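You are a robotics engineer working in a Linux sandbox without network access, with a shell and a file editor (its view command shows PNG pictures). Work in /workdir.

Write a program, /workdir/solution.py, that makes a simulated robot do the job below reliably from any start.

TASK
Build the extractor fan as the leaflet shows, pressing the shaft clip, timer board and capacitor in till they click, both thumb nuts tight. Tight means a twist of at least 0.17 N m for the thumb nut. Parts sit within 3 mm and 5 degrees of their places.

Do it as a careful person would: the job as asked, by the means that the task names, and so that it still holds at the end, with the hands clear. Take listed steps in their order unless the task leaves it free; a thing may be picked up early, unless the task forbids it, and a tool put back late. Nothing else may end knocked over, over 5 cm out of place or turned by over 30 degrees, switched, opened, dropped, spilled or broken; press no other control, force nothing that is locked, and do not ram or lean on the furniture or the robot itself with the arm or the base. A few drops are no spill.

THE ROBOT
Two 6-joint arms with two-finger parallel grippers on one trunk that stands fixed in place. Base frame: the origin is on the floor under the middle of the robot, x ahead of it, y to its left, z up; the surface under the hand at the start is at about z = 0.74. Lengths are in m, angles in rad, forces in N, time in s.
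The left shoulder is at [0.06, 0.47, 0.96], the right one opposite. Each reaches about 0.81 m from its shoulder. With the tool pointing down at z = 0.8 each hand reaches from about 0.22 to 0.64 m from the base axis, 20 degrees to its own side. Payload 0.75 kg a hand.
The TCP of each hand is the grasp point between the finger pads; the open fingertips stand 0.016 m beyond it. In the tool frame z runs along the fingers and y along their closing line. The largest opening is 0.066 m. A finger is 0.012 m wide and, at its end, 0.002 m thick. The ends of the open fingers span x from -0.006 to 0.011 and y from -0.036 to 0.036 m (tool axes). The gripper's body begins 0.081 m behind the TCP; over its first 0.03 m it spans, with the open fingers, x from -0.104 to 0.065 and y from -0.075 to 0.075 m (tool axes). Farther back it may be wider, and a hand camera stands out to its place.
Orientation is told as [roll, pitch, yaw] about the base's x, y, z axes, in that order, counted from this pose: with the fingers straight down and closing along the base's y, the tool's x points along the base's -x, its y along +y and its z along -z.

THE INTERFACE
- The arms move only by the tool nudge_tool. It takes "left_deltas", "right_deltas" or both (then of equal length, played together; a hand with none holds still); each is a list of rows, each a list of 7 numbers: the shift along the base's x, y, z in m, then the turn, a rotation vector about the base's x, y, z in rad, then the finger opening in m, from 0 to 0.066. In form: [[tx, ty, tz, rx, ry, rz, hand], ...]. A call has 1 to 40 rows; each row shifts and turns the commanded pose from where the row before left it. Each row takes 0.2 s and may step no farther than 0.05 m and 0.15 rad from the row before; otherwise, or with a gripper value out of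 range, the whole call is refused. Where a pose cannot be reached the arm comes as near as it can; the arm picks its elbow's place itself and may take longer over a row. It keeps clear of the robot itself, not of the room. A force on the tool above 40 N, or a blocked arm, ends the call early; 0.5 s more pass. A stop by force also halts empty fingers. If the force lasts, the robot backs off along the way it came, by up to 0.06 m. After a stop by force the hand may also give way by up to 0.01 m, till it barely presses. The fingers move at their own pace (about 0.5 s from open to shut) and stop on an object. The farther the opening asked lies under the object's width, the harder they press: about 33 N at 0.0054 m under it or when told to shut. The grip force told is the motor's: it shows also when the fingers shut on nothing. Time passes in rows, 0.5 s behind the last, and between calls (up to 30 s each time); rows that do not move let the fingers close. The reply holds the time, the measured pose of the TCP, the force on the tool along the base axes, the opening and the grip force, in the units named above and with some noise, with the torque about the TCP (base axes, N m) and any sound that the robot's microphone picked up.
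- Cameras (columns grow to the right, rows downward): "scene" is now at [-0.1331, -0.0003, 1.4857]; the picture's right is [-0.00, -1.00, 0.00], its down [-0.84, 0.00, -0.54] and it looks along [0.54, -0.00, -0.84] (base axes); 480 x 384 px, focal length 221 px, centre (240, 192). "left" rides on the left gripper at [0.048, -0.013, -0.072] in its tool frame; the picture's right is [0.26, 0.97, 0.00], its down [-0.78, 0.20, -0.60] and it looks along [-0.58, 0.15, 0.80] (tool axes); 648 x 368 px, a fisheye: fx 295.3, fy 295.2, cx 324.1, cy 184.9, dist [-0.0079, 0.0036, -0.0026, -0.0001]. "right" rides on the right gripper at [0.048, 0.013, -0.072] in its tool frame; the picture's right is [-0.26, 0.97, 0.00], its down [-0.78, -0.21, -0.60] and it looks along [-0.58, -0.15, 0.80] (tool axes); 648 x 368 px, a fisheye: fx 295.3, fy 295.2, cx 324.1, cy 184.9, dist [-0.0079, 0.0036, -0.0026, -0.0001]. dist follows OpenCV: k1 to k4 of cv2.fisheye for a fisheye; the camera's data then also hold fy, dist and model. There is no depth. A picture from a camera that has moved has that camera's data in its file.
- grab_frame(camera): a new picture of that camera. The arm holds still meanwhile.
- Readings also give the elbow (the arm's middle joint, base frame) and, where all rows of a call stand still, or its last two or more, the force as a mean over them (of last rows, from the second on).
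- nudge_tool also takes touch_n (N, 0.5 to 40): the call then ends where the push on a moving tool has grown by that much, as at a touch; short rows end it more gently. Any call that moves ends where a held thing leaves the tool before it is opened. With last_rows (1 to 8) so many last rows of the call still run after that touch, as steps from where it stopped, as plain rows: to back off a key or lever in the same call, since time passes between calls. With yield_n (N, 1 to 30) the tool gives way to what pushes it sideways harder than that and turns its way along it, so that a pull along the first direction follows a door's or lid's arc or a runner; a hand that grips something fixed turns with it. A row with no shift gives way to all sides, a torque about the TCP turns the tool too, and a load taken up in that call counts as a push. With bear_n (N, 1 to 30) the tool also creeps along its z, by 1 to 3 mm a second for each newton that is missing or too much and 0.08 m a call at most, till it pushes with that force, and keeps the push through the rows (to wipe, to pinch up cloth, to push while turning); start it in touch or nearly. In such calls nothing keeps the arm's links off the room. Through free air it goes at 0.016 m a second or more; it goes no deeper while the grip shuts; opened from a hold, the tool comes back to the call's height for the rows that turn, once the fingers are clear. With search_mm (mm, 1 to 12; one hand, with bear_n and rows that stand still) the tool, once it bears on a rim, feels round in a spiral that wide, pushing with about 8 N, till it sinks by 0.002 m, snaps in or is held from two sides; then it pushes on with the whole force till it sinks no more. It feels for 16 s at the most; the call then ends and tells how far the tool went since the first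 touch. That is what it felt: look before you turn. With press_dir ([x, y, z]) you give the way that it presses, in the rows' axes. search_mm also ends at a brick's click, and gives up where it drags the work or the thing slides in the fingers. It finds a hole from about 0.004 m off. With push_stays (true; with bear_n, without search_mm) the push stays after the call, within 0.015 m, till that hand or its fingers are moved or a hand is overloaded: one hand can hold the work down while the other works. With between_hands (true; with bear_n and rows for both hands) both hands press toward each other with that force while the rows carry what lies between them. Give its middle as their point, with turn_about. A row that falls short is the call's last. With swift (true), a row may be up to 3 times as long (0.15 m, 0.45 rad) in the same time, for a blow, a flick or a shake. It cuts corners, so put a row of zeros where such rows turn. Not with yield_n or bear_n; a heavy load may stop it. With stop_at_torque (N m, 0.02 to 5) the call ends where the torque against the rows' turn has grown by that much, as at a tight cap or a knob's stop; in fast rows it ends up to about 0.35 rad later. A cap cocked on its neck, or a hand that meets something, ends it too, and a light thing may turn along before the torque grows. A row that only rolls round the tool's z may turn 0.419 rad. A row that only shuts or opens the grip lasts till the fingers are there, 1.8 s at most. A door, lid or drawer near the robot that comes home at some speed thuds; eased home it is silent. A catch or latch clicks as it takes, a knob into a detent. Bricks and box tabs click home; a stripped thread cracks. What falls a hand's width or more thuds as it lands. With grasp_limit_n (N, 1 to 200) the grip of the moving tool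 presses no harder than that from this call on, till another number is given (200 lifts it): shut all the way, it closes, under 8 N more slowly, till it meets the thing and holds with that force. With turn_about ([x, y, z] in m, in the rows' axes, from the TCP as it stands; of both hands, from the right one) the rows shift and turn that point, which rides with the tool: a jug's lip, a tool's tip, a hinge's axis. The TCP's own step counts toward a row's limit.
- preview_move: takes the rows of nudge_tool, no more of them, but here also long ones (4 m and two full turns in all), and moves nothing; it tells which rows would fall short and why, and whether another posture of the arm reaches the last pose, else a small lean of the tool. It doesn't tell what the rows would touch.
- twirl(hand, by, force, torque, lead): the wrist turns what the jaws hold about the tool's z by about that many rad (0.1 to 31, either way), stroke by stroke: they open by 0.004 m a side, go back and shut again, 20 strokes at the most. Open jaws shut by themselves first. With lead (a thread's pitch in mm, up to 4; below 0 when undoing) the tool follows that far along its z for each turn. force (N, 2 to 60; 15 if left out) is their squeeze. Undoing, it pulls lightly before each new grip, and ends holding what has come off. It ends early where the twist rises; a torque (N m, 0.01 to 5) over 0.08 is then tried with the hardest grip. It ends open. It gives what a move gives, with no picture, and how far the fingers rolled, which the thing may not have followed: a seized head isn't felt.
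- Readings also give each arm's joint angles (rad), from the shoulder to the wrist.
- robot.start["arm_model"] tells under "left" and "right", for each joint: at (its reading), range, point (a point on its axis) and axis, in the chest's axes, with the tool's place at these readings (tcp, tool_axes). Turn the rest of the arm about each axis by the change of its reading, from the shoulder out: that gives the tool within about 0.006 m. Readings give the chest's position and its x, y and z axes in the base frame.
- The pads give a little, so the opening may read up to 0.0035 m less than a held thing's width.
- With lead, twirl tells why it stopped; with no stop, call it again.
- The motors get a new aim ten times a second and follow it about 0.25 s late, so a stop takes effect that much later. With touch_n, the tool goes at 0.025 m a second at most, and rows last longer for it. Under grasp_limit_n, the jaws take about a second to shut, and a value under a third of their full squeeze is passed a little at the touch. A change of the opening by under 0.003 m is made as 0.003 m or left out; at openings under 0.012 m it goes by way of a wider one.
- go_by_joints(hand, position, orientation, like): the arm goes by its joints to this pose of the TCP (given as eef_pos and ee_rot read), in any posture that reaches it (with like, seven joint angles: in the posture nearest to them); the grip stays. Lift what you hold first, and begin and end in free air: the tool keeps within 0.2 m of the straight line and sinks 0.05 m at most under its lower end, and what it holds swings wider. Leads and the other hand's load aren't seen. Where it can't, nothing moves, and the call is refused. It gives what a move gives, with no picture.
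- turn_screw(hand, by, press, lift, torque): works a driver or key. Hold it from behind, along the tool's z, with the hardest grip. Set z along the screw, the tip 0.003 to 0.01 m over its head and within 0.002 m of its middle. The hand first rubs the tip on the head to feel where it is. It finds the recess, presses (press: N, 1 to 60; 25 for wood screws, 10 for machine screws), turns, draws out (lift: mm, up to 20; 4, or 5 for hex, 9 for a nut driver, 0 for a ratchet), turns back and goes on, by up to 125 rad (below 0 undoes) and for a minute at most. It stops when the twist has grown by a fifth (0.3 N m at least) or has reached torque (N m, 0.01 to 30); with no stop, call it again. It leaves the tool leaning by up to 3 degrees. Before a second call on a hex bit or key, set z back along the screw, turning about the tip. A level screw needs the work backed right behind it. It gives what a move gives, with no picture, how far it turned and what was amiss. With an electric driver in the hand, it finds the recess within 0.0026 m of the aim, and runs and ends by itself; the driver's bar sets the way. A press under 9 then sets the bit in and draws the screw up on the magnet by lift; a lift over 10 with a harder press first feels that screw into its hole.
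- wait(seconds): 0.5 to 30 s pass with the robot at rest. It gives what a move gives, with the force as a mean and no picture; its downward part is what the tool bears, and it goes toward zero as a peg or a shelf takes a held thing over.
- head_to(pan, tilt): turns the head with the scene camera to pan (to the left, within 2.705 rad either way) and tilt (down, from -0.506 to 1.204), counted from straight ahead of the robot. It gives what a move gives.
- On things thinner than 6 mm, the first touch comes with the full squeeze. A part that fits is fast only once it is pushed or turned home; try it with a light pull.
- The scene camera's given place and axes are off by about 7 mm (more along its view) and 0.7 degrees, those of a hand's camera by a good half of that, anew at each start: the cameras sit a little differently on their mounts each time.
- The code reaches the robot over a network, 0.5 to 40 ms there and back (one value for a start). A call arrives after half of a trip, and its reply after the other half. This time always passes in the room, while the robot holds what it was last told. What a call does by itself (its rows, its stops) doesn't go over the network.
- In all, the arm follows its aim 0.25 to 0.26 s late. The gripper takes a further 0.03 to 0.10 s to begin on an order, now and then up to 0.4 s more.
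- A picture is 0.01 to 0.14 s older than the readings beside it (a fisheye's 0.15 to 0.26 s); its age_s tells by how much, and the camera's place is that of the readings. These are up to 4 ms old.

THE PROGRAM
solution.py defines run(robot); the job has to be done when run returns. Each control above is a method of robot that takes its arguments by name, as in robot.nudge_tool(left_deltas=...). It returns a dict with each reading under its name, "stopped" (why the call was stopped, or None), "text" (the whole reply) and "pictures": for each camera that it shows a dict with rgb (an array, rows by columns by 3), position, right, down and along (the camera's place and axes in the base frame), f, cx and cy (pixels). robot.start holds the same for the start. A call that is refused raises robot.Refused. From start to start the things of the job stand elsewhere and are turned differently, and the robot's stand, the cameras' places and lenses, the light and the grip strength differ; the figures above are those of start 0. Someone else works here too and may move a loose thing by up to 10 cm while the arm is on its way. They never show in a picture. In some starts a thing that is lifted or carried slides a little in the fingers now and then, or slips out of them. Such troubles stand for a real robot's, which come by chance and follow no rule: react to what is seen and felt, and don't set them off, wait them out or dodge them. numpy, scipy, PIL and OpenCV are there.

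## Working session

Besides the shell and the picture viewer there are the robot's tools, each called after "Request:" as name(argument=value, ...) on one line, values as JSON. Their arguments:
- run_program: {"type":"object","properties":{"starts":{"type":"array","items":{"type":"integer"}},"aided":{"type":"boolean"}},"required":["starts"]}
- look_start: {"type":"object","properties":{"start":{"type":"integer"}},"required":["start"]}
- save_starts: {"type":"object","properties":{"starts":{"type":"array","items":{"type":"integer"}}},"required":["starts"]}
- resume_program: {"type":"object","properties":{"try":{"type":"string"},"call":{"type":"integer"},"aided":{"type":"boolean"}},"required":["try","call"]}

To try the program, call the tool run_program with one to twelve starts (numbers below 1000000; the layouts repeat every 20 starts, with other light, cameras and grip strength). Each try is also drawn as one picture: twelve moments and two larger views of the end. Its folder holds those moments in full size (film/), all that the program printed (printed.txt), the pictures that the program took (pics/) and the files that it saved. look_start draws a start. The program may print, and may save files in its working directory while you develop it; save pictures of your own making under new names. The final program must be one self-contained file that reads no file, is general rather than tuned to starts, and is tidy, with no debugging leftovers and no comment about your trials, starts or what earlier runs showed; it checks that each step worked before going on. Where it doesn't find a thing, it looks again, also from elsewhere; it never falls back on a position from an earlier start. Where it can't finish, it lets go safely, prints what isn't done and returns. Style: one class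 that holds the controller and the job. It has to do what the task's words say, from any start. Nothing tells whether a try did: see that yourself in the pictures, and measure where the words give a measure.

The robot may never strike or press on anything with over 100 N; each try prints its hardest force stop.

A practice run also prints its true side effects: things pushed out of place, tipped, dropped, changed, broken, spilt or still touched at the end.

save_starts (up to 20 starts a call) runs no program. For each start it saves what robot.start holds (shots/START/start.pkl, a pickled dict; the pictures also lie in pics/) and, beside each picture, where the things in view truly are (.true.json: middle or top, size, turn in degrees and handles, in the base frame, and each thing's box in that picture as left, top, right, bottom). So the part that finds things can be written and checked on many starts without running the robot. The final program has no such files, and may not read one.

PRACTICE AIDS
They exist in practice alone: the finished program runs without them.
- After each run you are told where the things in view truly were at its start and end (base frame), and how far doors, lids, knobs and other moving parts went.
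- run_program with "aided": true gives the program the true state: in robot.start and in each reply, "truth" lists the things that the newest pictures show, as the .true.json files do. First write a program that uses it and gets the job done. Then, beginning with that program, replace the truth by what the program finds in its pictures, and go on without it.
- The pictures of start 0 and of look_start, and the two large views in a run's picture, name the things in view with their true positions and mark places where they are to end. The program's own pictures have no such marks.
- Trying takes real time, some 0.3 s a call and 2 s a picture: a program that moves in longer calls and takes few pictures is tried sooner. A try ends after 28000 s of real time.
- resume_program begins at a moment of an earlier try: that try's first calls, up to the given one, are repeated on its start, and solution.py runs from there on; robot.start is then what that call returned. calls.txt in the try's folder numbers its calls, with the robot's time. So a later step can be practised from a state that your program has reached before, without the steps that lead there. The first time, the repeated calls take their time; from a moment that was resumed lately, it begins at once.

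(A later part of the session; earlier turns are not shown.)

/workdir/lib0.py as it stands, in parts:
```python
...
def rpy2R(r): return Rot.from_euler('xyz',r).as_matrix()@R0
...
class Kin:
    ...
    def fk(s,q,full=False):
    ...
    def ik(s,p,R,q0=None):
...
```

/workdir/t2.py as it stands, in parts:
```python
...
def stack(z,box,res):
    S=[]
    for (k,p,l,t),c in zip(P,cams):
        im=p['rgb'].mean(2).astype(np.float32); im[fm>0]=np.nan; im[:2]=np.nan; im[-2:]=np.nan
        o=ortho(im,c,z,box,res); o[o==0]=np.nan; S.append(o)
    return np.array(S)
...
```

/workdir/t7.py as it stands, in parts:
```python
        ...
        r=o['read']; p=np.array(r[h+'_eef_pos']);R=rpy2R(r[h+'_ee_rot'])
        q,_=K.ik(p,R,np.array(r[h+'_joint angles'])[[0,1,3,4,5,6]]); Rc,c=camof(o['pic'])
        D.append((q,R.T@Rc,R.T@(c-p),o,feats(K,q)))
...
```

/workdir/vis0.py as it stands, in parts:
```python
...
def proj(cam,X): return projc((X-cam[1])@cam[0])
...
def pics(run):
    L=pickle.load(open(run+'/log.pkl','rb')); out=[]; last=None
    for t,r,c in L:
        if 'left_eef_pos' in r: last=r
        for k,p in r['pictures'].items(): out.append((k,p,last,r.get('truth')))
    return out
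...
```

View /workdir/pics/a.png

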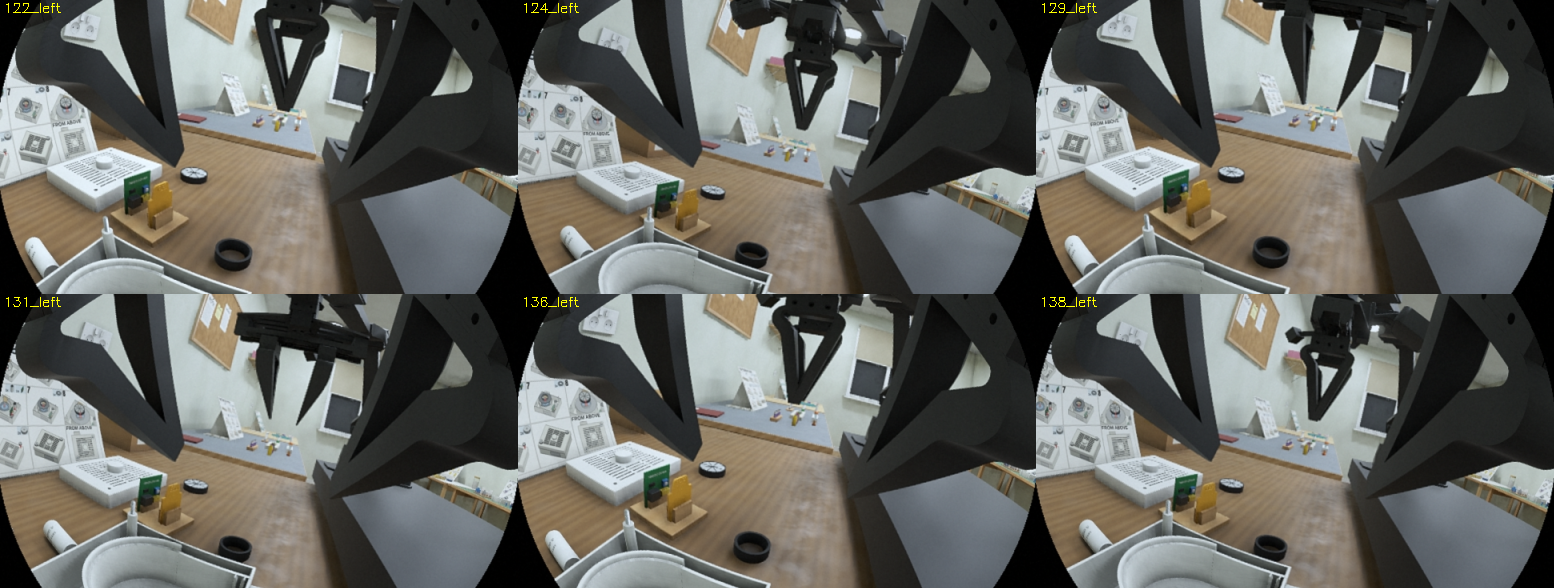

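```bash
cd /workdir; cat > t8.py <<'E'
from lib0 import *
from vis0 import *
d=pickle.load(open('shots/16/start.pkl','rb')); K={h:Kin(d,h) for h in('left','right')}
dq=dict(left=np.array([15.4,3.4,-1.5,-47.1,3.4,42.2])/1000,right=np.array([-1.6,2.5,3.9,-18.3,19.3,58.2])/1000)
P=pics('runs/006_start16'); ims=[]
for i,ax in((1,0),(3,1),(0,0),(2,1)):
    k,p,l,t=P[i]; T={}
    for h in K:
        q,_=K[h].ik(np.array(l[h+'_eef_pos']),rpy2R(l[h+'_ee_rot']),np.array(l[h+'_joint angles'])[[0,1,3,4,5,6]]); T[h]=K[h].fk(q+dq[h])[:2]
    Rm=np.array([[0.2569, -0.7762, -0.5757], [0.9664, 0.2065, 0.1528], [0.0003, -0.5957, 0.8032]]); tm=np.array([47.8+.9,-12.7-2.5,-73.1+5.1])/1000
    cam=(T['left'][1]@Rm,T['left'][0]+T['left'][1]@tm)
    res=0.0004; hw=0.12 if i in(1,3) else 0.06
    a=np.arange(-hw,hw,res); z=np.arange(-0.16 if i in(1,3) else -0.09,0.03,res)
    if i in (0,2): res=0.0002; a=np.arange(-hw,hw,res); z=np.arange(-0.065,0.03,res)
    A,Z=np.meshgrid(a,z); X=np.zeros(A.shape+(3,)); X[...,ax]=A; X[...,2]=Z
    if ax==0: X[...,1]=0.018*np.sign((T['right'][1].T@(cam[1]-T['right'][0]))[1])
    im=cv2.remap(p['rgb'],proj(cam,X@T['right'][1].T+T['right'][0]).astype(np.float32),None,cv2.INTER_CUBIC)
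    im=(255*(im/255)**0.6).astype(np.uint8)
    st=20 if i in(1,3) else 10
    for v in range(-160,121,st):
        u=int((v/1000-a[0])/res); w=int((v/1000-z[0])/res)
        im[::4,u:u+1]=(255,0,0) if 0<=u<im.shape[1] else im[::4,u:u+1]; cv2.putText(im,str(v),(u+1,470),0,0.35,(255,255,0))
        if 0<=w<im.shape[0]: im[w,::4]=(255,0,0); cv2.putText(im,str(v),(0,w-1),0,0.35,(255,255,0))
    ims.append(im[:474,:600])
cv2.imwrite('pics/a.png',np.vstack([np.hstack(ims[:2]),np.hstack(ims[2:])])[:,:,::-1])
E
python3 t8.py
```

```text
(no output)
```

View /workdir/pics/a.png

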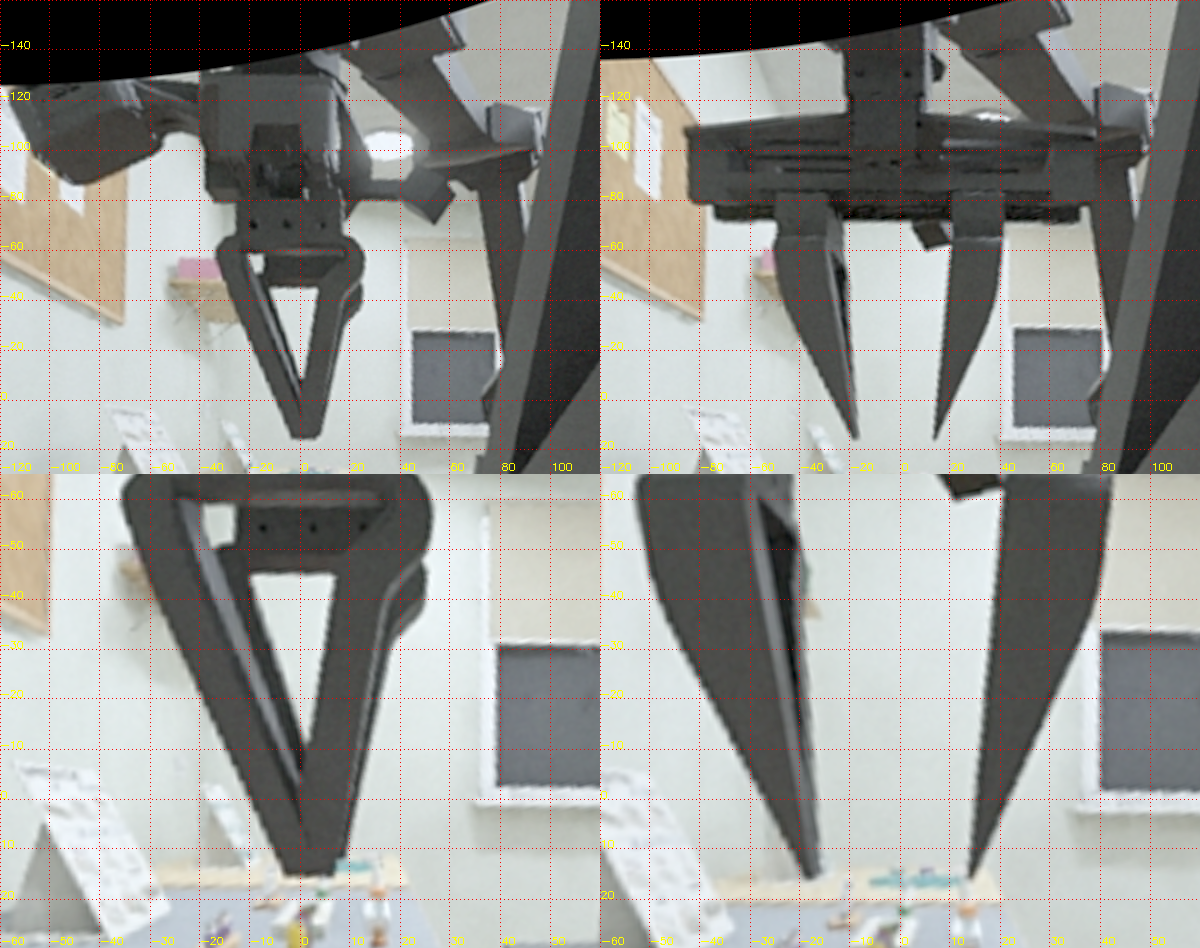

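```bash
cd /workdir
mkdir -p src; cat > src/a_geom.py <<'E'
"""Builds the extractor fan. All lengths are in mm and all poses are 4x4 matrices in the base frame."""
import cv2
import numpy as np
from scipy.optimize import least_squares
from scipy.spatial import ConvexHull
from scipy.spatial.transform import Rotation

TABLE = 740.0
HANDS = ("left", "right")
OTHER = {"left": "right", "right": "left"}
SHOULDER = {"left": np.array([60.0, 470.0]), "right": np.array([60.0, -470.0])}
TOOL_DOWN = np.diag([-1.0, 1.0, -1.0, 1.0])
JOINTS = [0, 1, 3, 4, 5, 6]
STIFFNESS = np.array([80.0, 80.0, 80.0, 10.0, 10.0, 10.0]) * 1000
OPEN = 66.0
TIP = 16.0
inv = np.linalg.inv
norm = np.linalg.norm


# ---------------------------------------------------------------- geometry

def pose(shift=(0, 0, 0), turn=(0, 0, 0)):
    """The pose that turns by a rotation vector and then shifts."""
    matrix = np.eye(4)
    matrix[:3, :3] = cv2.Rodrigues(np.array(turn, float))[0]
    matrix[:3, 3] = shift
    return matrix


def flat(x, y, yaw=0.0, z=TABLE):
    return pose((x, y, z), (0, 0, yaw))


def raised(matrix, height):
    return pose((0, 0, height)) @ matrix


def turn_of(matrix):
    return Rotation.from_matrix(matrix[:3, :3]).as_rotvec()


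def twist_of(matrix):
    return np.r_[matrix[:3, 3], turn_of(matrix)]


def yaw_of(matrix):
    return np.arctan2(matrix[1, 0], matrix[0, 0])


def tilt_of(matrix):
    return np.arccos(np.clip(matrix[2, 2], -1, 1))


def apply(matrix, points):
    return np.asarray(points, float) @ matrix[:3, :3].T + matrix[:3, 3]


def wrap(angle):
    return (angle + np.pi) % (2 * np.pi) - np.pi


def between(first, second, share):
    """The pose a share of the way from the first to the second."""
    matrix = pose(turn=share * turn_of(second @ inv(first))) @ first
    matrix[:3, 3] = first[:3, 3] + share * (second[:3, 3] - first[:3, 3])
    return matrix


def tool_at(point, heading, lean=0.0):
    """A tool pose whose camera looks toward heading and whose fingers lean that way."""
    return pose(point, (0, 0, heading)) @ pose(turn=(0, -lean, 0)) @ TOOL_DOWN


def bearing(hand, point):
    away = np.asarray(point)[:2] - SHOULDER[hand]
    return np.arctan2(away[1], away[0])


def span(hand, point):
    return norm(np.asarray(point)[:2] - SHOULDER[hand])


def circle(radius, z=0.0, centre=(0, 0), count=16, start=0.0, end=360.0):
    angle = np.radians(start + (np.arange(count) + 0.5) / count * (end - start))
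    return np.c_[centre[0] + radius * np.cos(angle), centre[1] + radius * np.sin(angle), np.full(count, z)]


def corners(xs, ys, zs):
    return np.array([(x, y, z) for x in xs for y in ys for z in zs], float)


def solid(*points):
    """The bounding planes of the convex hull of the points."""
    return np.unique(np.round(ConvexHull(np.vstack(points)).equations, 5), axis=0)


def box(xs, ys, zs):
    return solid(corners(xs, ys, zs))


def drum(radius, low, high, centre=(0, 0)):
    return solid(circle(radius, low, centre, 20), circle(radius, high, centre, 20))


def tube(inner, outer, low, high, centre=(0, 0), start=0, end=360):
    return [solid(*[circle(r, z, centre, 2, a - 7.5, a + 22.5) for r in (inner, outer) for z in (low, high)])
            for a in range(start, end, 15)]


def hidden(points, eye, solids, margin=-0.4):
    """Which points have one of the solids between them and the eye."""
    covered = np.zeros(len(points), bool)
    for planes in solids:
        here = points @ planes[:, :3].T + planes[:, 3] - margin
        slope = (eye - points) @ planes[:, :3].T + 1e-9
        cross = -here / slope
        enter = np.where(slope < 0, cross, 0).max(1).clip(0)
        leave = np.where(slope > 0, cross, 1).min(1).clip(None, 1)
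        covered |= enter < leave
    return covered


# ---------------------------------------------------------------- pictures

def project(lens, points):
    """Pixels of points given in the axes of a fisheye camera."""
    fx, fy, cx, cy, k1, k2, k3, k4 = lens
    radius = np.hypot(points[..., 0], points[..., 1]) + 1e-9
    angle = np.arctan2(radius, points[..., 2])
    square = angle * angle
    scale = angle * (1 + square * (k1 + square * (k2 + square * (k3 + square * k4)))) / radius
    return np.stack([fx * scale * points[..., 0] + cx, fy * scale * points[..., 1] + cy], -1)


def rays(lens, pixels):
    fx, fy, cx, cy, k1, k2, k3, k4 = lens
    x, y = (pixels[..., 0] - cx) / fx, (pixels[..., 1] - cy) / fy
    bent = angle = np.hypot(x, y) + 1e-9
    for _ in range(4):
        square = angle * angle
        angle = bent / (1 + square * (k1 + square * (k2 + square * (k3 + square * k4))))
    return np.stack([np.sin(angle) * x / bent, np.sin(angle) * y / bent, np.cos(angle)], -1)


def sample(image, pixels):
    count = pixels.size // 2
    grid = np.zeros((count + -count % 1024, 2), np.float32)
    grid[:count] = pixels.reshape(-1, 2)
    values = cv2.remap(image, grid.reshape(-1, 1024, 2), None, cv2.INTER_LINEAR, borderMode=cv2.BORDER_REPLICATE)
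    return values.reshape((-1,) + image.shape[2:])[:count].reshape(pixels.shape[:-1] + image.shape[2:])


def in_frame(lens, pixels, border=4):
    u, v = pixels[..., 0], pixels[..., 1]
    inside = (u > border) & (u < 647 - border) & (v > border) & (v < 367 - border)
    return inside & (np.hypot(u - lens[2], v - lens[3]) < 316 - border)


def features(rgb):
    """Brightness and two colour contrasts; edges are looked for in these."""
    red, green, blue = cv2.split(np.sqrt(rgb.astype(np.float32) + 6) * 22)
    colour = cv2.GaussianBlur(cv2.merge([red - blue, green - (red + blue) / 2]), (0, 0), 0.7)
    return np.dstack([(red + green + blue) / 3, colour * 1.2])

E
cat > src/b_shapes.py <<'E'

# ---------------------------------------------------------------- models of the parts
# An edge is a row: point, tangent, a vector across it, kind. A BAR is a bright strip whose half width
# is that vector, a RISE gets brighter along that vector, a STEP is a change of any sort.
BAR, RISE, STEP = 0, 1, 2


def line(start, end, across=(0, 0, 1), kind=STEP, pitch=3.0):
    start, end = np.array(start, float), np.array(end, float)
    count = max(2, int(norm(end - start) / pitch))
    points = start + np.outer((np.arange(count) + 0.5) / count, end - start)
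    return np.c_[points, np.tile(np.r_[(end - start) / norm(end - start), across, kind], (count, 1))]


def path(*points, pitch=2.0):
    return np.vstack([line(a, b, pitch=pitch) for a, b in zip(points, points[1:])])


def arc(radius, z, across=1.0, kind=STEP, centre=(0, 0), count=48, start=0, end=360):
    out = circle(1, 0, (0, 0), count, start, end)
    points = circle(radius, z, centre, count, start, end)
    return np.c_[points, -out[:, 1], out[:, 0], out[:, 2], out * across, np.full(count, kind)]


def frame(x, y, z, half=1.0, kind=STEP, pitch=3.0):
    return np.vstack([line((3 - x, s * y, z), (x - 3, s * y, z), (0, s * half, 0), kind, pitch) for s in (-1, 1)]
                     + [line((s * x, 3 - y, z), (s * x, y - 3, z), (s * half, 0, 0), kind, pitch) for s in (-1, 1)])


def model(edges, solids=(), drums=()):
    """A shape: its edges, what hides them, and upright drums (radius, low, high, centre) with outlines."""
    return {"edges": np.vstack(edges), "solids": list(solids), "drums": list(drums)}


def outline(shape, eye):
    """The edges of a shape together with the sides of its drums as they look from the eye."""
    edges = [shape["edges"]]
    for radius, low, high, centre in shape["drums"]:
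        away = eye[:2] - centre
        if norm(away) > 1.1 * radius:
            for side in (-1, 1):
                angle = np.arctan2(away[1], away[0]) + side * np.arccos(radius / norm(away))
                x, y = centre + radius * np.array([np.cos(angle), np.sin(angle)])
                edges.append(line((x, y, low + 1), (x, y, high - 1), pitch=1.5))
    return np.vstack(edges)


AXIS = (-22.0, 0.0)
SOCKET = (60.0, 26.0)
STUDS = ((75.0, 60.0), (-75.0, -60.0))
MIDDLE = (0.0, 0.0)

RIM = [frame(88.75, 73.75, 50, 1.25, BAR), arc(55.7, 54.3, 1.1, BAR, AXIS, 80, -178, 88),
       line((-74.3, 3, 48.3), (-74.3, 70, 48.3), (1.25, 0, 0), BAR),
       line((-23.5, 60, 48.3), (-23.5, 70, 48.3), (1.25, 0, 0), BAR),
       line((-69, 98.1, 41.3), (-28, 98.1, 41.3), (0, -1, 0), RISE),
       line((-72, 78, 41.3), (-72, 95, 41.3), (1, 0, 0), RISE),
       line((-25.1, 78, 41.3), (-25.1, 95, 41.3), (-1, 0, 0), RISE),
       *[arc(5.5, 67.6, -1, RISE, stud, 12) for stud in STUDS]]
FITTINGS = [arc(51.5, 49, 1.5, BAR, AXIS, 40, -178, 88), arc(25, 9.4, 1.1, BAR, AXIS, 40),
            arc(14.7, 18.3, 1, BAR, SOCKET, 24), line((65.6, -8, 16.8), (65.6, -58, 16.8), (1, 0, 0), RISE),
            line((52, -8, 3), (52, -58, 3), (-1, 0, 0), RISE), line((54, -4.1, 16.8), (65, -4.1, 16.8), (0, 1, 0), RISE)]
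WALLS = [*[box((-90, 90), (s * 72.5, s * 75), (0, 50)) for s in (-1, 1)],
         *[box((s * 87.5, s * 90), (-75, 75), (0, 50)) for s in (-1, 1)],
         *tube(53.7, 57, 0, 54.3, AXIS, -180, 90), *tube(50.5, 54, 0, 48.5, AXIS, -180, 90),
         box((-75.6, -73), (0, 73), (0, 48.3)), box((-24.8, -22.2), (52, 73), (0, 48.3)),
         *[drum(5.5, 0, 67.6, stud) for stud in STUDS], *[drum(3, 67, 84, stud) for stud in STUDS],
         box((-72, -25), (75, 98), (0, 41.3))]

SHAPES = {
    "housing": model(RIM + FITTINGS, WALLS),
#PARTS
}

FINGER = [np.vstack([corners((-3, 7), (0, 1.5), (16,)), corners((-27, 17), (3, 22), (-36,))]),
          np.vstack([corners((-27, 17), (3, 22), (-33,)), corners((-35, 26), (4, 25), (-44, -70))])]


def fingers(width):
    return [solid((piece + (0, width / 2, 0)) * (1, side, 1)) for piece in FINGER for side in (-1, 1)]

E
cat > src/c_fit.py <<'E'

# ---------------------------------------------------------------- fitting a model to a picture

def visible_edges(view, shape, place, blockers):
    """The edges of a shape at a place that the camera can see, in the base frame."""
    eye = view["camera"][:3, 3]
    own_eye = apply(inv(place), eye)
    edges = outline(shape, own_eye)
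    edges = edges[~hidden(edges[:, :3], own_eye, shape["solids"])]
    points = apply(place, edges[:, :3])
    free = in_frame(view["lens"], project(view["lens"], apply(inv(view["camera"]), points)))
    for where, solids, margin in [(view["tool"], view["fingers"], 0.8), *[(w, s, 0.3) for w, s in blockers]]:
        free &= ~hidden(apply(inv(where), points), apply(inv(where), eye), solids, margin)
    turn = place[:3, :3].T
    return np.c_[points, edges[:, 3:6] @ turn, edges[:, 6:9] @ turn, edges[:, 9]][free]


def edge_pixels(view, edges):
    """Where edges lie in the picture: pixel, tangent, normal and half width."""
    local = inv(view["camera"])
    centre, ahead, aside = (project(view["lens"], apply(local, edges[:, :3] + shift))
                            for shift in (0, edges[:, 3:6] * 0.5, edges[:, 6:9]))
    tangent = (ahead - centre) / (norm(ahead - centre, axis=1)[:, None] + 1e-9)
    normal = np.c_[-tangent[:, 1], tangent[:, 0]]
    half = ((aside - centre) * normal).sum(1)
    normal *= np.where(half < 0, -1, 1)[:, None]
    return centre, tangent, normal, np.where(edges[:, 9] == BAR, np.abs(half).clip(1), 0)


def find_edges(view, edges, reach):
    """The strongest fitting edge near each model edge: its pixel, normal, offset and weight."""
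    centre, tangent, normal, half = edge_pixels(view, edges)
    offsets = np.arange(-reach, reach + 0.01, 0.5)

    def slope(shift):
        spots = centre[:, None] + (offsets + shift[:, None])[..., None] * normal[:, None]
        return sum(sample(view["features"], spots + (along * tangent + 0.7 * normal)[:, None])
                   - sample(view["features"], spots + (along * tangent - 0.7 * normal)[:, None])
                   for along in (-1.3, 0, 1.3)) / 3

    near, far = slope(-half), slope(half)
    kind = edges[:, 9:]
    strength = np.where(kind == BAR, near[..., 0] - far[..., 0], np.where(kind == RISE, far[..., 0], norm(far, axis=2)))
    peaks = (strength[:, 1:-1] >= strength[:, :-2]) & (strength[:, 1:-1] >= strength[:, 2:])
    merit = peaks * np.sqrt(strength[:, 1:-1].clip(0)) * np.exp(-0.7 * (offsets[1:-1] / reach) ** 2)
    best, each = merit.argmax(1) + 1, np.arange(len(edges))
    before, top, after = (strength[each, best + k] for k in (-1, 0, 1))
    offset = offsets[best] + 0.25 * np.clip((before - after) / (before - 2 * top + after - 1e-9), -2, 2)
    weight = np.clip((top - 3) / 12, 0, 1) * (merit.max(1) > 0)
    return centre + normal * offset[:, None], normal, offset, weight


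def shifted(place, axes, change):
    return axes @ pose(change[:3], change[3:]) @ inv(axes) @ place


def refine(view, shape, prior, sigma, axes, blockers, change, reaches):
    """Gauss-Newton steps on a change of the prior place, given in axes and held back by sigma."""
    local = inv(view["camera"])
    information, found, count = np.zeros((6, 6)), 0.0, 0
    for reach in reaches:
        place = shifted(prior, axes, change)
        edges = visible_edges(view, shape, place, blockers)
        count = len(edges)
        if count < 8:
            break
        target, normal, _, weight = find_edges(view, edges, reach)
        own = apply(inv(place), edges[:, :3])

        def across(trial):
            return (project(view["lens"], apply(local @ shifted(prior, axes, trial), own)) * normal).sum(1)

        goal, start, first = (target * normal).sum(1), across(change), change
        steps = np.array([1e-2] * 3 + [1e-4] * 3)
        jacobian = np.stack([(across(change + d) - start) / s for d, s in zip(np.diag(steps), steps)], 1)
        for scale in (0.5, 0.3, 0.2, 0.2):
            miss = goal - start - jacobian @ (change - first)
            trust = weight / (1 + (miss / (scale * reach)) ** 2) ** 2 * (4 / reach ** 2)
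            information = jacobian.T @ (jacobian * trust[:, None])
            change = change + np.linalg.solve(information + np.diag(sigma ** -2.0),
                                              jacobian.T @ (trust * miss) - change / sigma ** 2)
        found = (weight * np.exp(-(miss / 0.8) ** 2)).sum()
    return {"place": shifted(prior, axes, change), "change": change, "information": information,
            "found": found, "match": found / max(count, 20)}


def guesses(view, shape, prior, sigma, axes, blockers, tries):
    """Promising changes of the prior place, from a random search on a blurred picture."""
    edges = visible_edges(view, shape, prior, blockers)
    if len(edges) < 8:
        return []
    edges = edges[::1 + len(edges) // 160]
    _, _, normal, half = edge_pixels(view, edges)
    own, local = apply(inv(axes), edges[:, :3]), inv(view["camera"]) @ axes
    random = np.random.default_rng(0)

    def scores(changes, blur):
        image = cv2.GaussianBlur(view["features"], (0, 0), blur)
        moved = own @ Rotation.from_rotvec(changes[:, 3:]).as_matrix().transpose(0, 2, 1) + changes[:, None, :3]
        pixels = project(view["lens"], apply(local, moved))
        step = normal * (half + 1.6 * blur)[:, None]
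        low, middle, high = (sample(image, pixels + k * step) for k in (-1, 0, 1))
        strength = np.where(edges[:, 9] == BAR, 2 * middle[..., 0] - low[..., 0] - high[..., 0]
                            - 0.5 * np.abs(low - high)[..., 0],
                            np.where(edges[:, 9] == RISE, (high - low)[..., 0], norm(high - low, axis=2)) / 2)
        return (np.tanh(strength.clip(0) / 20) * in_frame(view["lens"], pixels)).mean(1) \
            - 0.004 * ((changes / sigma) ** 2).sum(1)

    changes = random.normal(size=(tries, 6)) * sigma
    changes = changes[np.argsort(-scores(changes, 2.5))[:12]]
    for spread, blur in ((0.3, 2.5), (0.2, 2.0), (0.12, 1.6), (0.07, 1.2)):
        near = changes[:, None] + random.normal(size=(12, tries // 30, 6)) * sigma * spread
        near[:, 0] = changes
        merit = scores(near.reshape(-1, 6), blur).reshape(12, -1)
        changes = near[np.arange(12), merit.argmax(1)]
    return list(changes[np.argsort(-merit.max(1))[:4]])


def fit(view, shape, prior, sigma, axes=None, blockers=(), tries=0):
    """The place near the prior where the shape matches the picture best.

    sigma tells how far it may be shifted (mm) and turned (degrees) along and about the given axes."""
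    sigma = np.r_[sigma[:3], np.radians(sigma[3:])]
    axes = prior if axes is None else axes
    starts = [np.zeros(6)] + (guesses(view, shape, prior, sigma, axes, blockers, tries) if tries else [])
    fits = [refine(view, shape, prior, sigma, axes, blockers, start, (6, 4, 2.5, 2)) for start in starts]
    return max(fits, key=lambda f: f["found"] - 0.3 * ((f["change"] / sigma) ** 2).sum())

E
cat > src/d_robot.py <<'E'

class FanBuilder:
    """Drives both arms, keeps track of the parts and builds the fan."""

    class Failed(Exception):
        """A step did not work."""

    def __init__(self, robot):
        self.robot = robot
        self.reading = dict(robot.start)
        self.chain = {hand: self.read_chain(hand) for hand in HANDS}
        self.zero = {hand: np.zeros(6) for hand in HANDS}
        self.mount = {hand: self.read_mount(hand) for hand in HANDS}
        self.mount_error = {hand: np.zeros(6) for hand in HANDS}
        self.aim = {hand: pose(self.read_pose(hand)[:3, 3]) @ TOOL_DOWN for hand in HANDS}
        self.opening = {hand: OPEN for hand in HANDS}
        self.lag = {hand: np.array([[0, -6, 2, 0, -20, 0], [5.5, 13, 7, 2.5, 2.5, 5]]).T / 1000 for hand in HANDS}
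        self.lag_doubt = {hand: np.tile(np.diag([0.01, 0.003]) ** 2, (6, 1, 1)) for hand in HANDS}
        self.sightings = []
        self.housing_moves = 0
        self.sounds = ""
        self.where = {}
        self.fitted = []
        self.held = {hand: None for hand in HANDS}
#INIT

    # ------------------------------------------------------------ kinematics

    def read_chain(self, hand):
        arm = self.reading["arm_model"][hand]
        chest = np.eye(4)
        chest[:3, :3] = np.transpose(self.reading["chest axes"])
        chest[:3, 3] = np.multiply(self.reading["chest position"], 1000)
        tool = pose(np.multiply(arm["tcp"], 1000), Rotation.from_matrix(np.transpose(arm["tool_axes"])).as_rotvec())
        axes = np.array(arm["axis"])[JOINTS] @ chest[:3, :3].T
        return {"at": np.array(arm["at"])[JOINTS], "range": np.array(arm["range"])[JOINTS], "tool": chest @ tool,
                "points": apply(chest, np.array(arm["point"])[JOINTS] * 1000), "axes": axes / norm(axes, axis=1)[:, None]}

    def read_pose(self, hand):
        turn = Rotation.from_euler("xyz", self.reading[hand + "_ee_rot"]).as_rotvec()
        return pose(np.multiply(self.reading[hand + "_eef_pos"], 1000), turn) @ TOOL_DOWN

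    def read_mount(self, hand):
        picture = self.reading["pictures"][hand]
        turn = Rotation.from_matrix(np.transpose([picture[key] for key in ("right", "down", "along")])).as_rotvec()
        return inv(self.read_pose(hand)) @ pose(np.multiply(picture["position"], 1000), turn)

    def forward(self, hand, joints):
        """The tool pose at these joint angles, and its Jacobian."""
        chain = self.chain[hand]
        moved, points, axes = np.eye(4), np.empty((6, 3)), np.empty((6, 3))
        for i, angle in enumerate(joints - chain["at"]):
            points[i], axes[i] = apply(moved, chain["points"][i]), moved[:3, :3] @ chain["axes"][i]
            step = pose(turn=axes[i] * angle)
            step[:3, 3] = points[i] - step[:3, :3] @ points[i]
            moved = step @ moved
        tool = moved @ chain["tool"]
        return tool, np.vstack([np.cross(axes, tool[:3, 3] - points).T, axes.T])

    def solve(self, hand, target, joints):
        """Joint angles near the given ones for a tool pose, and by how much they miss it."""
        weights = np.array([1, 1, 1, 200, 200, 200])
        low, high = self.chain[hand]["range"].T
        for _ in range(30):
            tool, jacobian = self.forward(hand, joints)
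            miss = np.r_[target[:3, 3] - tool[:3, 3], cv2.Rodrigues(target[:3, :3] @ tool[:3, :3].T)[0][:, 0]] * weights
            if norm(miss) < 0.02:
                break
            jacobian = jacobian * weights[:, None]
            step = np.linalg.solve(jacobian.T @ jacobian + 20 * np.eye(6), jacobian.T @ miss)
            joints = np.clip(joints + step * min(1, 0.4 / np.abs(step).max()), low + 0.01, high - 0.01)
        return joints, norm(miss)

    def posture(self, hand, target):
        """The elbow-up joint angles for a tool pose, or None where they lie too near a limit."""
        side = 1 if hand == "left" else -1
        wrist = target[:3, 3] - 200 * target[:3, 2]
        if norm(wrist - np.r_[SHOULDER[hand], 960]) > 599:
            return None
        swing = bearing(hand, wrist)
        heading = np.arctan2(-target[0, 1], target[1, 1])
        joints, miss = self.solve(hand, target, np.array([-side * swing, 0.5, 1.3, 0, 1.3, side * wrap(heading - swing)]))
        low, high = self.chain[hand]["range"].T
        safe = miss < 0.5 and joints[2] > 0.4 and joints[4] > 0.15 and abs(joints[3]) < 1.4
        return joints if safe and (joints > low + 0.12).all() and (joints < high - 0.12).all() else None

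    def joints(self, hand):
        """The joint angles as the motors tell them."""
        return self.solve(hand, self.read_pose(hand), np.array(self.reading[hand + "_joint angles"])[JOINTS])[0]

    def tool(self, hand):
        """Where the tool truly is."""
        return self.forward(hand, self.joints(hand) + self.zero[hand])[0]

    def width(self, hand):
        return self.reading[hand + "_width"] * 1000

    # ------------------------------------------------------------ motion

    def call(self, control, **arguments):
        try:
            reply = getattr(self.robot, control)(**arguments)
        except self.robot.Refused as refusal:
            raise self.Failed(f"{control} was refused: {refusal}") from refusal
        self.reading.update(reply)
        self.sounds += " ".join(text for text in reply["text"].split("\n") if "click" in text or "thud" in text)
        return reply

    def resync(self, hand):
        """Takes up the commanded pose again after the robot has changed it by itself."""
        self.aim[hand] = self.forward(hand, self.joints(hand) + self.lag[hand][:, 0])[0]
        self.lag_doubt[hand][:, 0, 0] += 0.02 ** 2

    def send(self, hand, aims, **options):
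        """Commands these poses one after the other; tells whether all of them were played."""
        rows, last = [], self.aim[hand]
        for aim in aims:
            shift, turn = (aim[:3, 3] - last[:3, 3]) / 1000, turn_of(aim @ inv(last))
            pieces = int(max(norm(shift) / 0.049, norm(turn) / 0.148)) + 1
            rows += [[*map(float, np.r_[shift, turn] / pieces), self.opening[hand] / 1000]] * pieces
            last = aim
        self.aim[hand] = last
        for first in range(0, len(rows), 40):
            reply = self.call("nudge_tool", **{hand + "_deltas": rows[first:first + 40]}, **options)
            if reply["stopped"] or "out of reach" in reply["text"]:
                self.resync(hand)
                return False
        return True

    def drive(self, hand, course, loads=None, learn=True):
        """Follows true joint angles, leading each joint by its sag and friction and by the load it is to exert."""
        start = last = self.joints(hand) + self.zero[hand]
        side, aims = np.zeros(6), []
        for i, joints in enumerate(course):
            side = np.clip(side + (joints - last) / 0.0012, -1, 1)
            asked = joints - self.zero[hand] + self.lag[hand][:, 0] + self.lag[hand][:, 1] * side
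            if loads is not None:
                asked = asked + self.forward(hand, joints)[1].T @ loads[i] / STIFFNESS
            aims.append(self.forward(hand, asked)[0])
            last = joints
        done = self.send(hand, aims)
        if done and learn:
            self.learn_lag(hand, asked, side, self.joints(hand) + self.zero[hand] - start)
        return done

    def learn_lag(self, hand, asked, side, travel):
        """A Kalman step on each joint's sag and friction."""
        behind = asked - self.joints(hand)
        for i in range(6):
            doubt = self.lag_doubt[hand][i]
            doubt += np.diag([0.0007 ** 2 + (0.012 * norm(travel[:3])) ** 2, 0.0003 ** 2])
            way = side[i] if abs(side[i]) == 1 else np.sign(travel[i]) * (abs(travel[i]) > 0.004)
            if way:
                row = np.array([1, way])
                gain = doubt @ row / (row @ doubt @ row + 0.002 ** 2)
                self.lag[hand][i] += gain * (behind[i] - row @ self.lag[hand][i])
                self.lag[hand][i, 1] = np.clip(self.lag[hand][i, 1], 0.001, 0.04)
                doubt -= np.outer(gain, row @ doubt)

    def course(self, hand, targets):
        joints, course = self.joints(hand) + self.zero[hand], []
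        for target in targets:
            joints = self.solve(hand, target, joints)[0]
            course.append(joints)
        return course

    def move(self, hand, target, pace=25.0, learn=True):
        """A straight move at so many mm a row."""
        start = self.tool(hand)
        count = int(max(norm(target[:3, 3] - start[:3, 3]) / pace, norm(turn_of(target @ inv(start))) / 0.1)) + 1
        return self.drive(hand, self.course(hand, [between(start, target, (i + 1) / count) for i in range(count)]),
                          learn=learn)

    def settle(self, hand, target, slack=0.5, tries=6, point=(0, 0, TIP)):
        """Corrects till the given point of the tool is within slack of where the target pose puts it."""
        for _ in range(tries):
            tool = self.tool(hand)
            miss = apply(target, point) - apply(tool, point)
            if norm(miss * (1, 1, 0.6)) < slack and norm(turn_of(target @ inv(tool))) < 0.012 + 0.01 * slack:
                return True
            self.move(hand, target)
        return False

    def swing(self, hand, target):
        """A long move through free air, by the joints, that never sags under the line between its ends."""
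        end = self.posture(hand, target)
        if end is None:
            raise self.Failed("a pose is out of reach")
        for _ in range(3):
            start, begin = self.tool(hand), self.joints(hand) + self.zero[hand]
            far = max(norm(target[:3, 3] - start[:3, 3]) / 30, np.abs(end - begin).max() / 0.11)
            course = []
            for share in np.linspace(0, 1, int(far) + 2)[1:]:
                joints = begin + share * (end - begin)
                tool = self.forward(hand, joints)[0]
                sag = start[2, 3] + share * (target[2, 3] - start[2, 3]) - tool[2, 3]
                course.append(self.solve(hand, raised(tool, sag), joints)[0] if sag > 1 else joints)
            if self.drive(hand, course):
                return
        raise self.Failed("the arm did not get through")

    def press(self, hand, target, force, rows=3, before=0.0):
        """Aims at the target and bears down on what is in the way, from one force to another."""
        joints = self.course(hand, [target])[0]
        loads = [np.array([0, 0, -f, 0, 0, 0]) for f in np.linspace(before, force, rows + 1)[1:]]
        return self.drive(hand, [joints] * rows, loads, learn=False)

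    def grip(self, hand, opening, force=None):
        self.opening[hand] = float(np.clip(opening, 0, OPEN))
        self.send(hand, [self.aim[hand]], **({} if force is None else {"grasp_limit_n": force}))
        return self.width(hand)

    # ------------------------------------------------------------ seeing and calibrating

    def look(self, hand):
        picture = self.call("grab_frame", camera=hand)["pictures"][hand]
        view = {"hand": hand, "rgb": picture["rgb"], "features": features(picture["rgb"]), "joints": self.joints(hand),
                "lens": (picture["f"], picture["fy"], picture["cx"], picture["cy"], *picture["dist"]),
                "fingers": fingers(self.width(hand)), "width": self.width(hand)}
        return self.locate_view(view)

    def camera(self, hand, joints, zero, error):
        tool = self.forward(hand, joints + zero)[0]
        return tool, tool @ pose(error[:3]) @ self.mount[hand] @ pose(turn=error[3:])

    def locate_view(self, view):
        hand = view["hand"]
        view["tool"], view["camera"] = self.camera(hand, view["joints"], self.zero[hand], self.mount_error[hand])
        return view

    def sight_housing(self, view, sigma, tries):
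        """Measures the camera against the housing and keeps that for the calibration."""
        axes = pose(self.where["housing"][:3, 3] + (0, 0, 50))
        found = fit(view, SHAPES["housing"], self.where["housing"], sigma, axes, tries=tries)
        if found["match"] < 0.5 or found["found"] < 70:
            return False
        spread = inv(found["information"] * 2 + np.diag([0.01] * 3 + [100] * 3)) + np.diag([0.15] * 3 + [0.001] * 3) ** 2
        self.sightings.append({"hand": view["hand"], "joints": view["joints"], "stand": self.housing_moves,
                               "seen": inv(view["camera"]) @ found["place"], "root": np.linalg.cholesky(inv(spread)).T})
        self.calibrate()
        return True

    def calibrate(self):
        """Finds the joints' zeros, the cameras' seats and the housing's places that fit all sightings."""
        stands = sorted({s["stand"] for s in self.sightings})
        spread = np.tile([0.02, 0.006, 0.006, 0.035, 0.03, 0.04, 2.5, 2.5, 2.5, 0.006, 0.006, 0.006], 2)
        guess = [np.r_[self.zero[hand], self.mount_error[hand]] for hand in HANDS]
        for stand in stands:
            s = next(s for s in self.sightings if s["stand"] == stand)
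            hand = s["hand"]
            place = self.camera(hand, s["joints"], self.zero[hand], self.mount_error[hand])[1] @ s["seen"]
            guess.append([place[0, 3], place[1, 3], yaw_of(place)])

        def misses(x):
            out = [x[:24] / spread]
            for s in self.sightings:
                own = x[12 * HANDS.index(s["hand"]):][:12]
                seen = self.camera(s["hand"], s["joints"], own[:6], own[6:])[1] @ s["seen"]
                true = flat(*x[24 + 3 * stands.index(s["stand"]):][:3])
                shift = apply(seen, (0, 0, 50)) - apply(true, (0, 0, 50))
                out.append(s["root"] @ np.r_[shift, cv2.Rodrigues(seen[:3, :3] @ true[:3, :3].T)[0][:, 0]])
            return np.concatenate(out)

        scale = np.r_[spread, [5, 5, 0.05] * len(stands)]
        x = least_squares(misses, np.concatenate(guess), x_scale=scale, max_nfev=8).x
        for i, hand in enumerate(HANDS):
            self.zero[hand], self.mount_error[hand] = x[12 * i:12 * i + 6], x[12 * i + 6:12 * i + 12]
        self.where["housing"] = flat(*x[-3:])
        return misses(x)[24:].reshape(-1, 6)

E
cat > dev/hooks.py <<'E'

import pickle, time, traceback
np.set_printoptions(precision=2,suppress=True,linewidth=220)
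NAMES={'fan housing':'housing','draught flap':'flap','rubber motor mount':'mount','fan motor':'motor','blue impeller':'impeller','grey inlet ring':'ring','round lint filter':'filter','grille cover':'cover','red shaft clip':'clip','timer board':'board','capacitor':'capacitor','thumb nut':'nut','small slotted holder':'holder','leaflet':'leaflet'}
class Dev(FanBuilder):
    def __init__(self,robot):
        self.f=open('out.txt','w'); self.n=0; self.views=[]; self.truth=robot.start.get('truth',[]); self.t0=time.process_time()
        super().__init__(robot)
    def log(self,*a): print('[%d %.0fs]'%(self.n,self.reading['t']),*[round(float(x),2) if isinstance(x,(float,np.floating)) else x for x in a],file=self.f,flush=True)
    def call(self,control,**k):
        r=super().call(control,**k); self.n+=1
        if r.get('truth'): self.truth=r['truth']
        if control!='grab_frame':
            odd=[l for l in r['text'].split('\n') if l and not l.startswith(('t:','left_','right_','chest','head','left joints','right joints'))]
            if odd or r['stopped']: self.log('  !!',control,r['stopped'],odd)
        return r
    def look(self,hand,*a,**k):
        v=super().look(hand,*a,**k); v['n']=self.n
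        import copy
        self.views.append({**{a:b for a,b in v.items() if a not in('features','fingers','rgb')},'jpg':cv2.imencode('.png',v['rgb'])[1],'truth':self.truth,'where':copy.deepcopy(self.where),'held':copy.deepcopy(self.held),'fitted':list(self.fitted)})
        return v
    def tr(self,name):
        return [(np.array(t['centre'])*1000,t['yaw'],t['tilt']) for t in self.truth if NAMES.get(t['name'])==name]
    def true_place(self,name,i=0):
        c,yaw,tilt=self.tr(name)[i]; yaw=np.radians(yaw)
        if name=='housing': return flat(c[0],c[1],yaw)@pose((0,-11.5,0))
        return flat(c[0],c[1],yaw,750. if name in('flap','board') else TABLE)
    def save(self):
        self.log('cpu',time.process_time()-self.t0)
        pickle.dump(dict(views=self.views,zero=self.zero,merr=self.mount_error,mount=self.mount,lag=self.lag,chain=self.chain),open('views.pkl','wb'))
    def state(self,name):
        pickle.dump({k:v for k,v in self.__dict__.items() if k not in('robot','f','views','reading')},open(name,'wb'))
def run(robot):
    b=Dev(robot)
    try: experiment(b)
    except Exception: b.log(traceback.format_exc()); print('EXC',traceback.format_exc()[-300:])
    b.save()
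E
cat > build.py <<'E'
import sys,glob,re
src=''.join(open(f).read() for f in sorted(glob.glob('src/*.py')))
import os
for tag in ('PARTS','INIT'):
    f=f'src/{tag}.txt'; src=src.replace(f'#{tag}\n',open(f).read() if os.path.exists(f) else '')
open('core.py','w').write(src)
if len(sys.argv)>1: src=src+open('dev/hooks.py').read()+open(sys.argv[1]).read()
open('solution.py','w').write(src); compile(src,'solution.py','exec')
E
cat > dev/e1.py <<'E'
def calib(b,h):
    H=b.where['housing']; c=H[:3,3]; az=bearing(h,c); first=True
    for dh,lean,back,z in ((0,0.1,40,170),(0.9,0.0,20,140),(-0.9,0.0,20,140),(0,0.5,110,130),(0.7,0.45,90,150),(-0.7,0.45,90,150),(1.9,0,10,140),(-1.9,0,10,140)):
        for extra in range(0,200,15):
            hd=az+dh; T=tool_at(c+[0,0,z]-back*np.array([np.cos(hd),np.sin(hd),0])-extra*np.array([np.cos(az),np.sin(az),0]),hd,lean)
            if b.posture(h,T) is not None: break
        else: continue
        if extra>60 and abs(dh)>1: continue
        b.swing(h,T); v=b.look(h); n=sum(s['hand']==h for s in b.sightings)
        ok=b.sight_housing(v,(10,10,6,3,3,3) if n<3 else (3,3,3,1,1,1),3000 if n<3 else 600)
        b.log(h,ok,b.zero[h]*1000,b.mount_error[h][:3],b.mount_error[h][3:]*1000,b.where['housing'][:2,3])
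def park(b,h): b.swing(h,tool_at((300,450 if h=='left' else -450,950),0))
def experiment(b):
    b.where['housing']=b.true_place('housing'); b.log(b.where['housing'][:2,3])
    park(b,'right'); calib(b,'left'); park(b,'left'); calib(b,'right'); park(b,'right')
    b.log(norm(b.calibrate(),axis=1))
    all={}
    for h in HANDS:
        b.swing(h,tool_at((400,200 if h=='left' else -200,1000),0)); b.look(h)
        for n in NAMES.values():
            if b.tr(n): all[n]=b.tr(n)[0]
        park(b,h)
    errs=[]
    for n in ('mount','motor','impeller','clip','ring','nut','capacitor','filter','cover','flap','board'):
        if n not in all: continue
        c=all[n][0]; h=min(HANDS,key=lambda h:span(h,c)); az=bearing(h,c)
        top=2*c[2]-TABLE
        for dh,lean,back in ((0,0,0),(0,0.6,35),(0.9,0.5,30),(-0.9,0.5,30),(1.8,0,-10),(-1.8,0,-10)):
            hd=az+dh; p=np.array([c[0],c[1],top+35])-back*np.array([np.cos(hd),np.sin(hd),0])
            if norm(p[:2]-b.where['housing'][:2,3])<200: p[2]=max(p[2],845)
            if norm(p[:2]-all['board'][0][:2])<130: p[2]=max(p[2],840)
            T=tool_at(p,hd,lean); U=raised(T,880-p[2])
            if b.posture(h,T) is None or b.posture(h,U) is None: continue
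            b.swing(h,U); b.move(h,T); e0=b.tool(h)[:3,3]-p; n0=b.n; b.settle(h,T); errs.append(np.r_[e0,b.tool(h)[:3,3]-p,b.n-n0])
            b.look(h); b.views[-1]['name']=n; b.move(h,U)
        if n in('nut','board','capacitor','clip','mount','motor'): park(b,h)
    errs=np.array(errs); b.log('rms',np.sqrt((errs**2).mean(0)),'max',np.abs(errs).max(0)); b.log(b.lag['left'].T*1000,b.lag['right'].T*1000)
E
python3 build.py dev/e1.py; python3 -c "
import core,pickle,numpy as np
class R: start=pickle.load(open('shots/16/start.pkl','rb'))
b=core.FanBuilder(R)
for h in core.HANDS:
  print(b.joints(h),R.start[h+'_joint angles'])
  for hd in (0,1,-2): print(b.posture(h,core.tool_at((400,0,800),hd,0.2)))
"
```

```text
[7.10991971e-01 1.48992705e-01 1.46264252e+00 2.52839243e-04
 1.55182678e+00 7.08069304e-01] [0.712, 0.148, 0.0, 1.464, 0.0, 1.552, 0.71]
[ 1.00171039  0.9186887   0.98820803 -0.18518365  1.13295957  1.07105075]
None
[ 0.88264063  0.93593801  0.95425148  0.19431774  1.17010545 -1.18686209]
[1.07466825 0.40078203 1.08069054 0.00199773 1.6829592  1.06701465] [1.075, 0.4, 0.0, 1.08, 0.002, 1.682, 1.066]
[ 1.00187729  0.91974671  0.98632016 -0.18511721  1.13383272  1.07106339]
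[ 0.94037671  0.85020501  1.12292053  0.01424747  0.96961606 -0.06732402]
None
```

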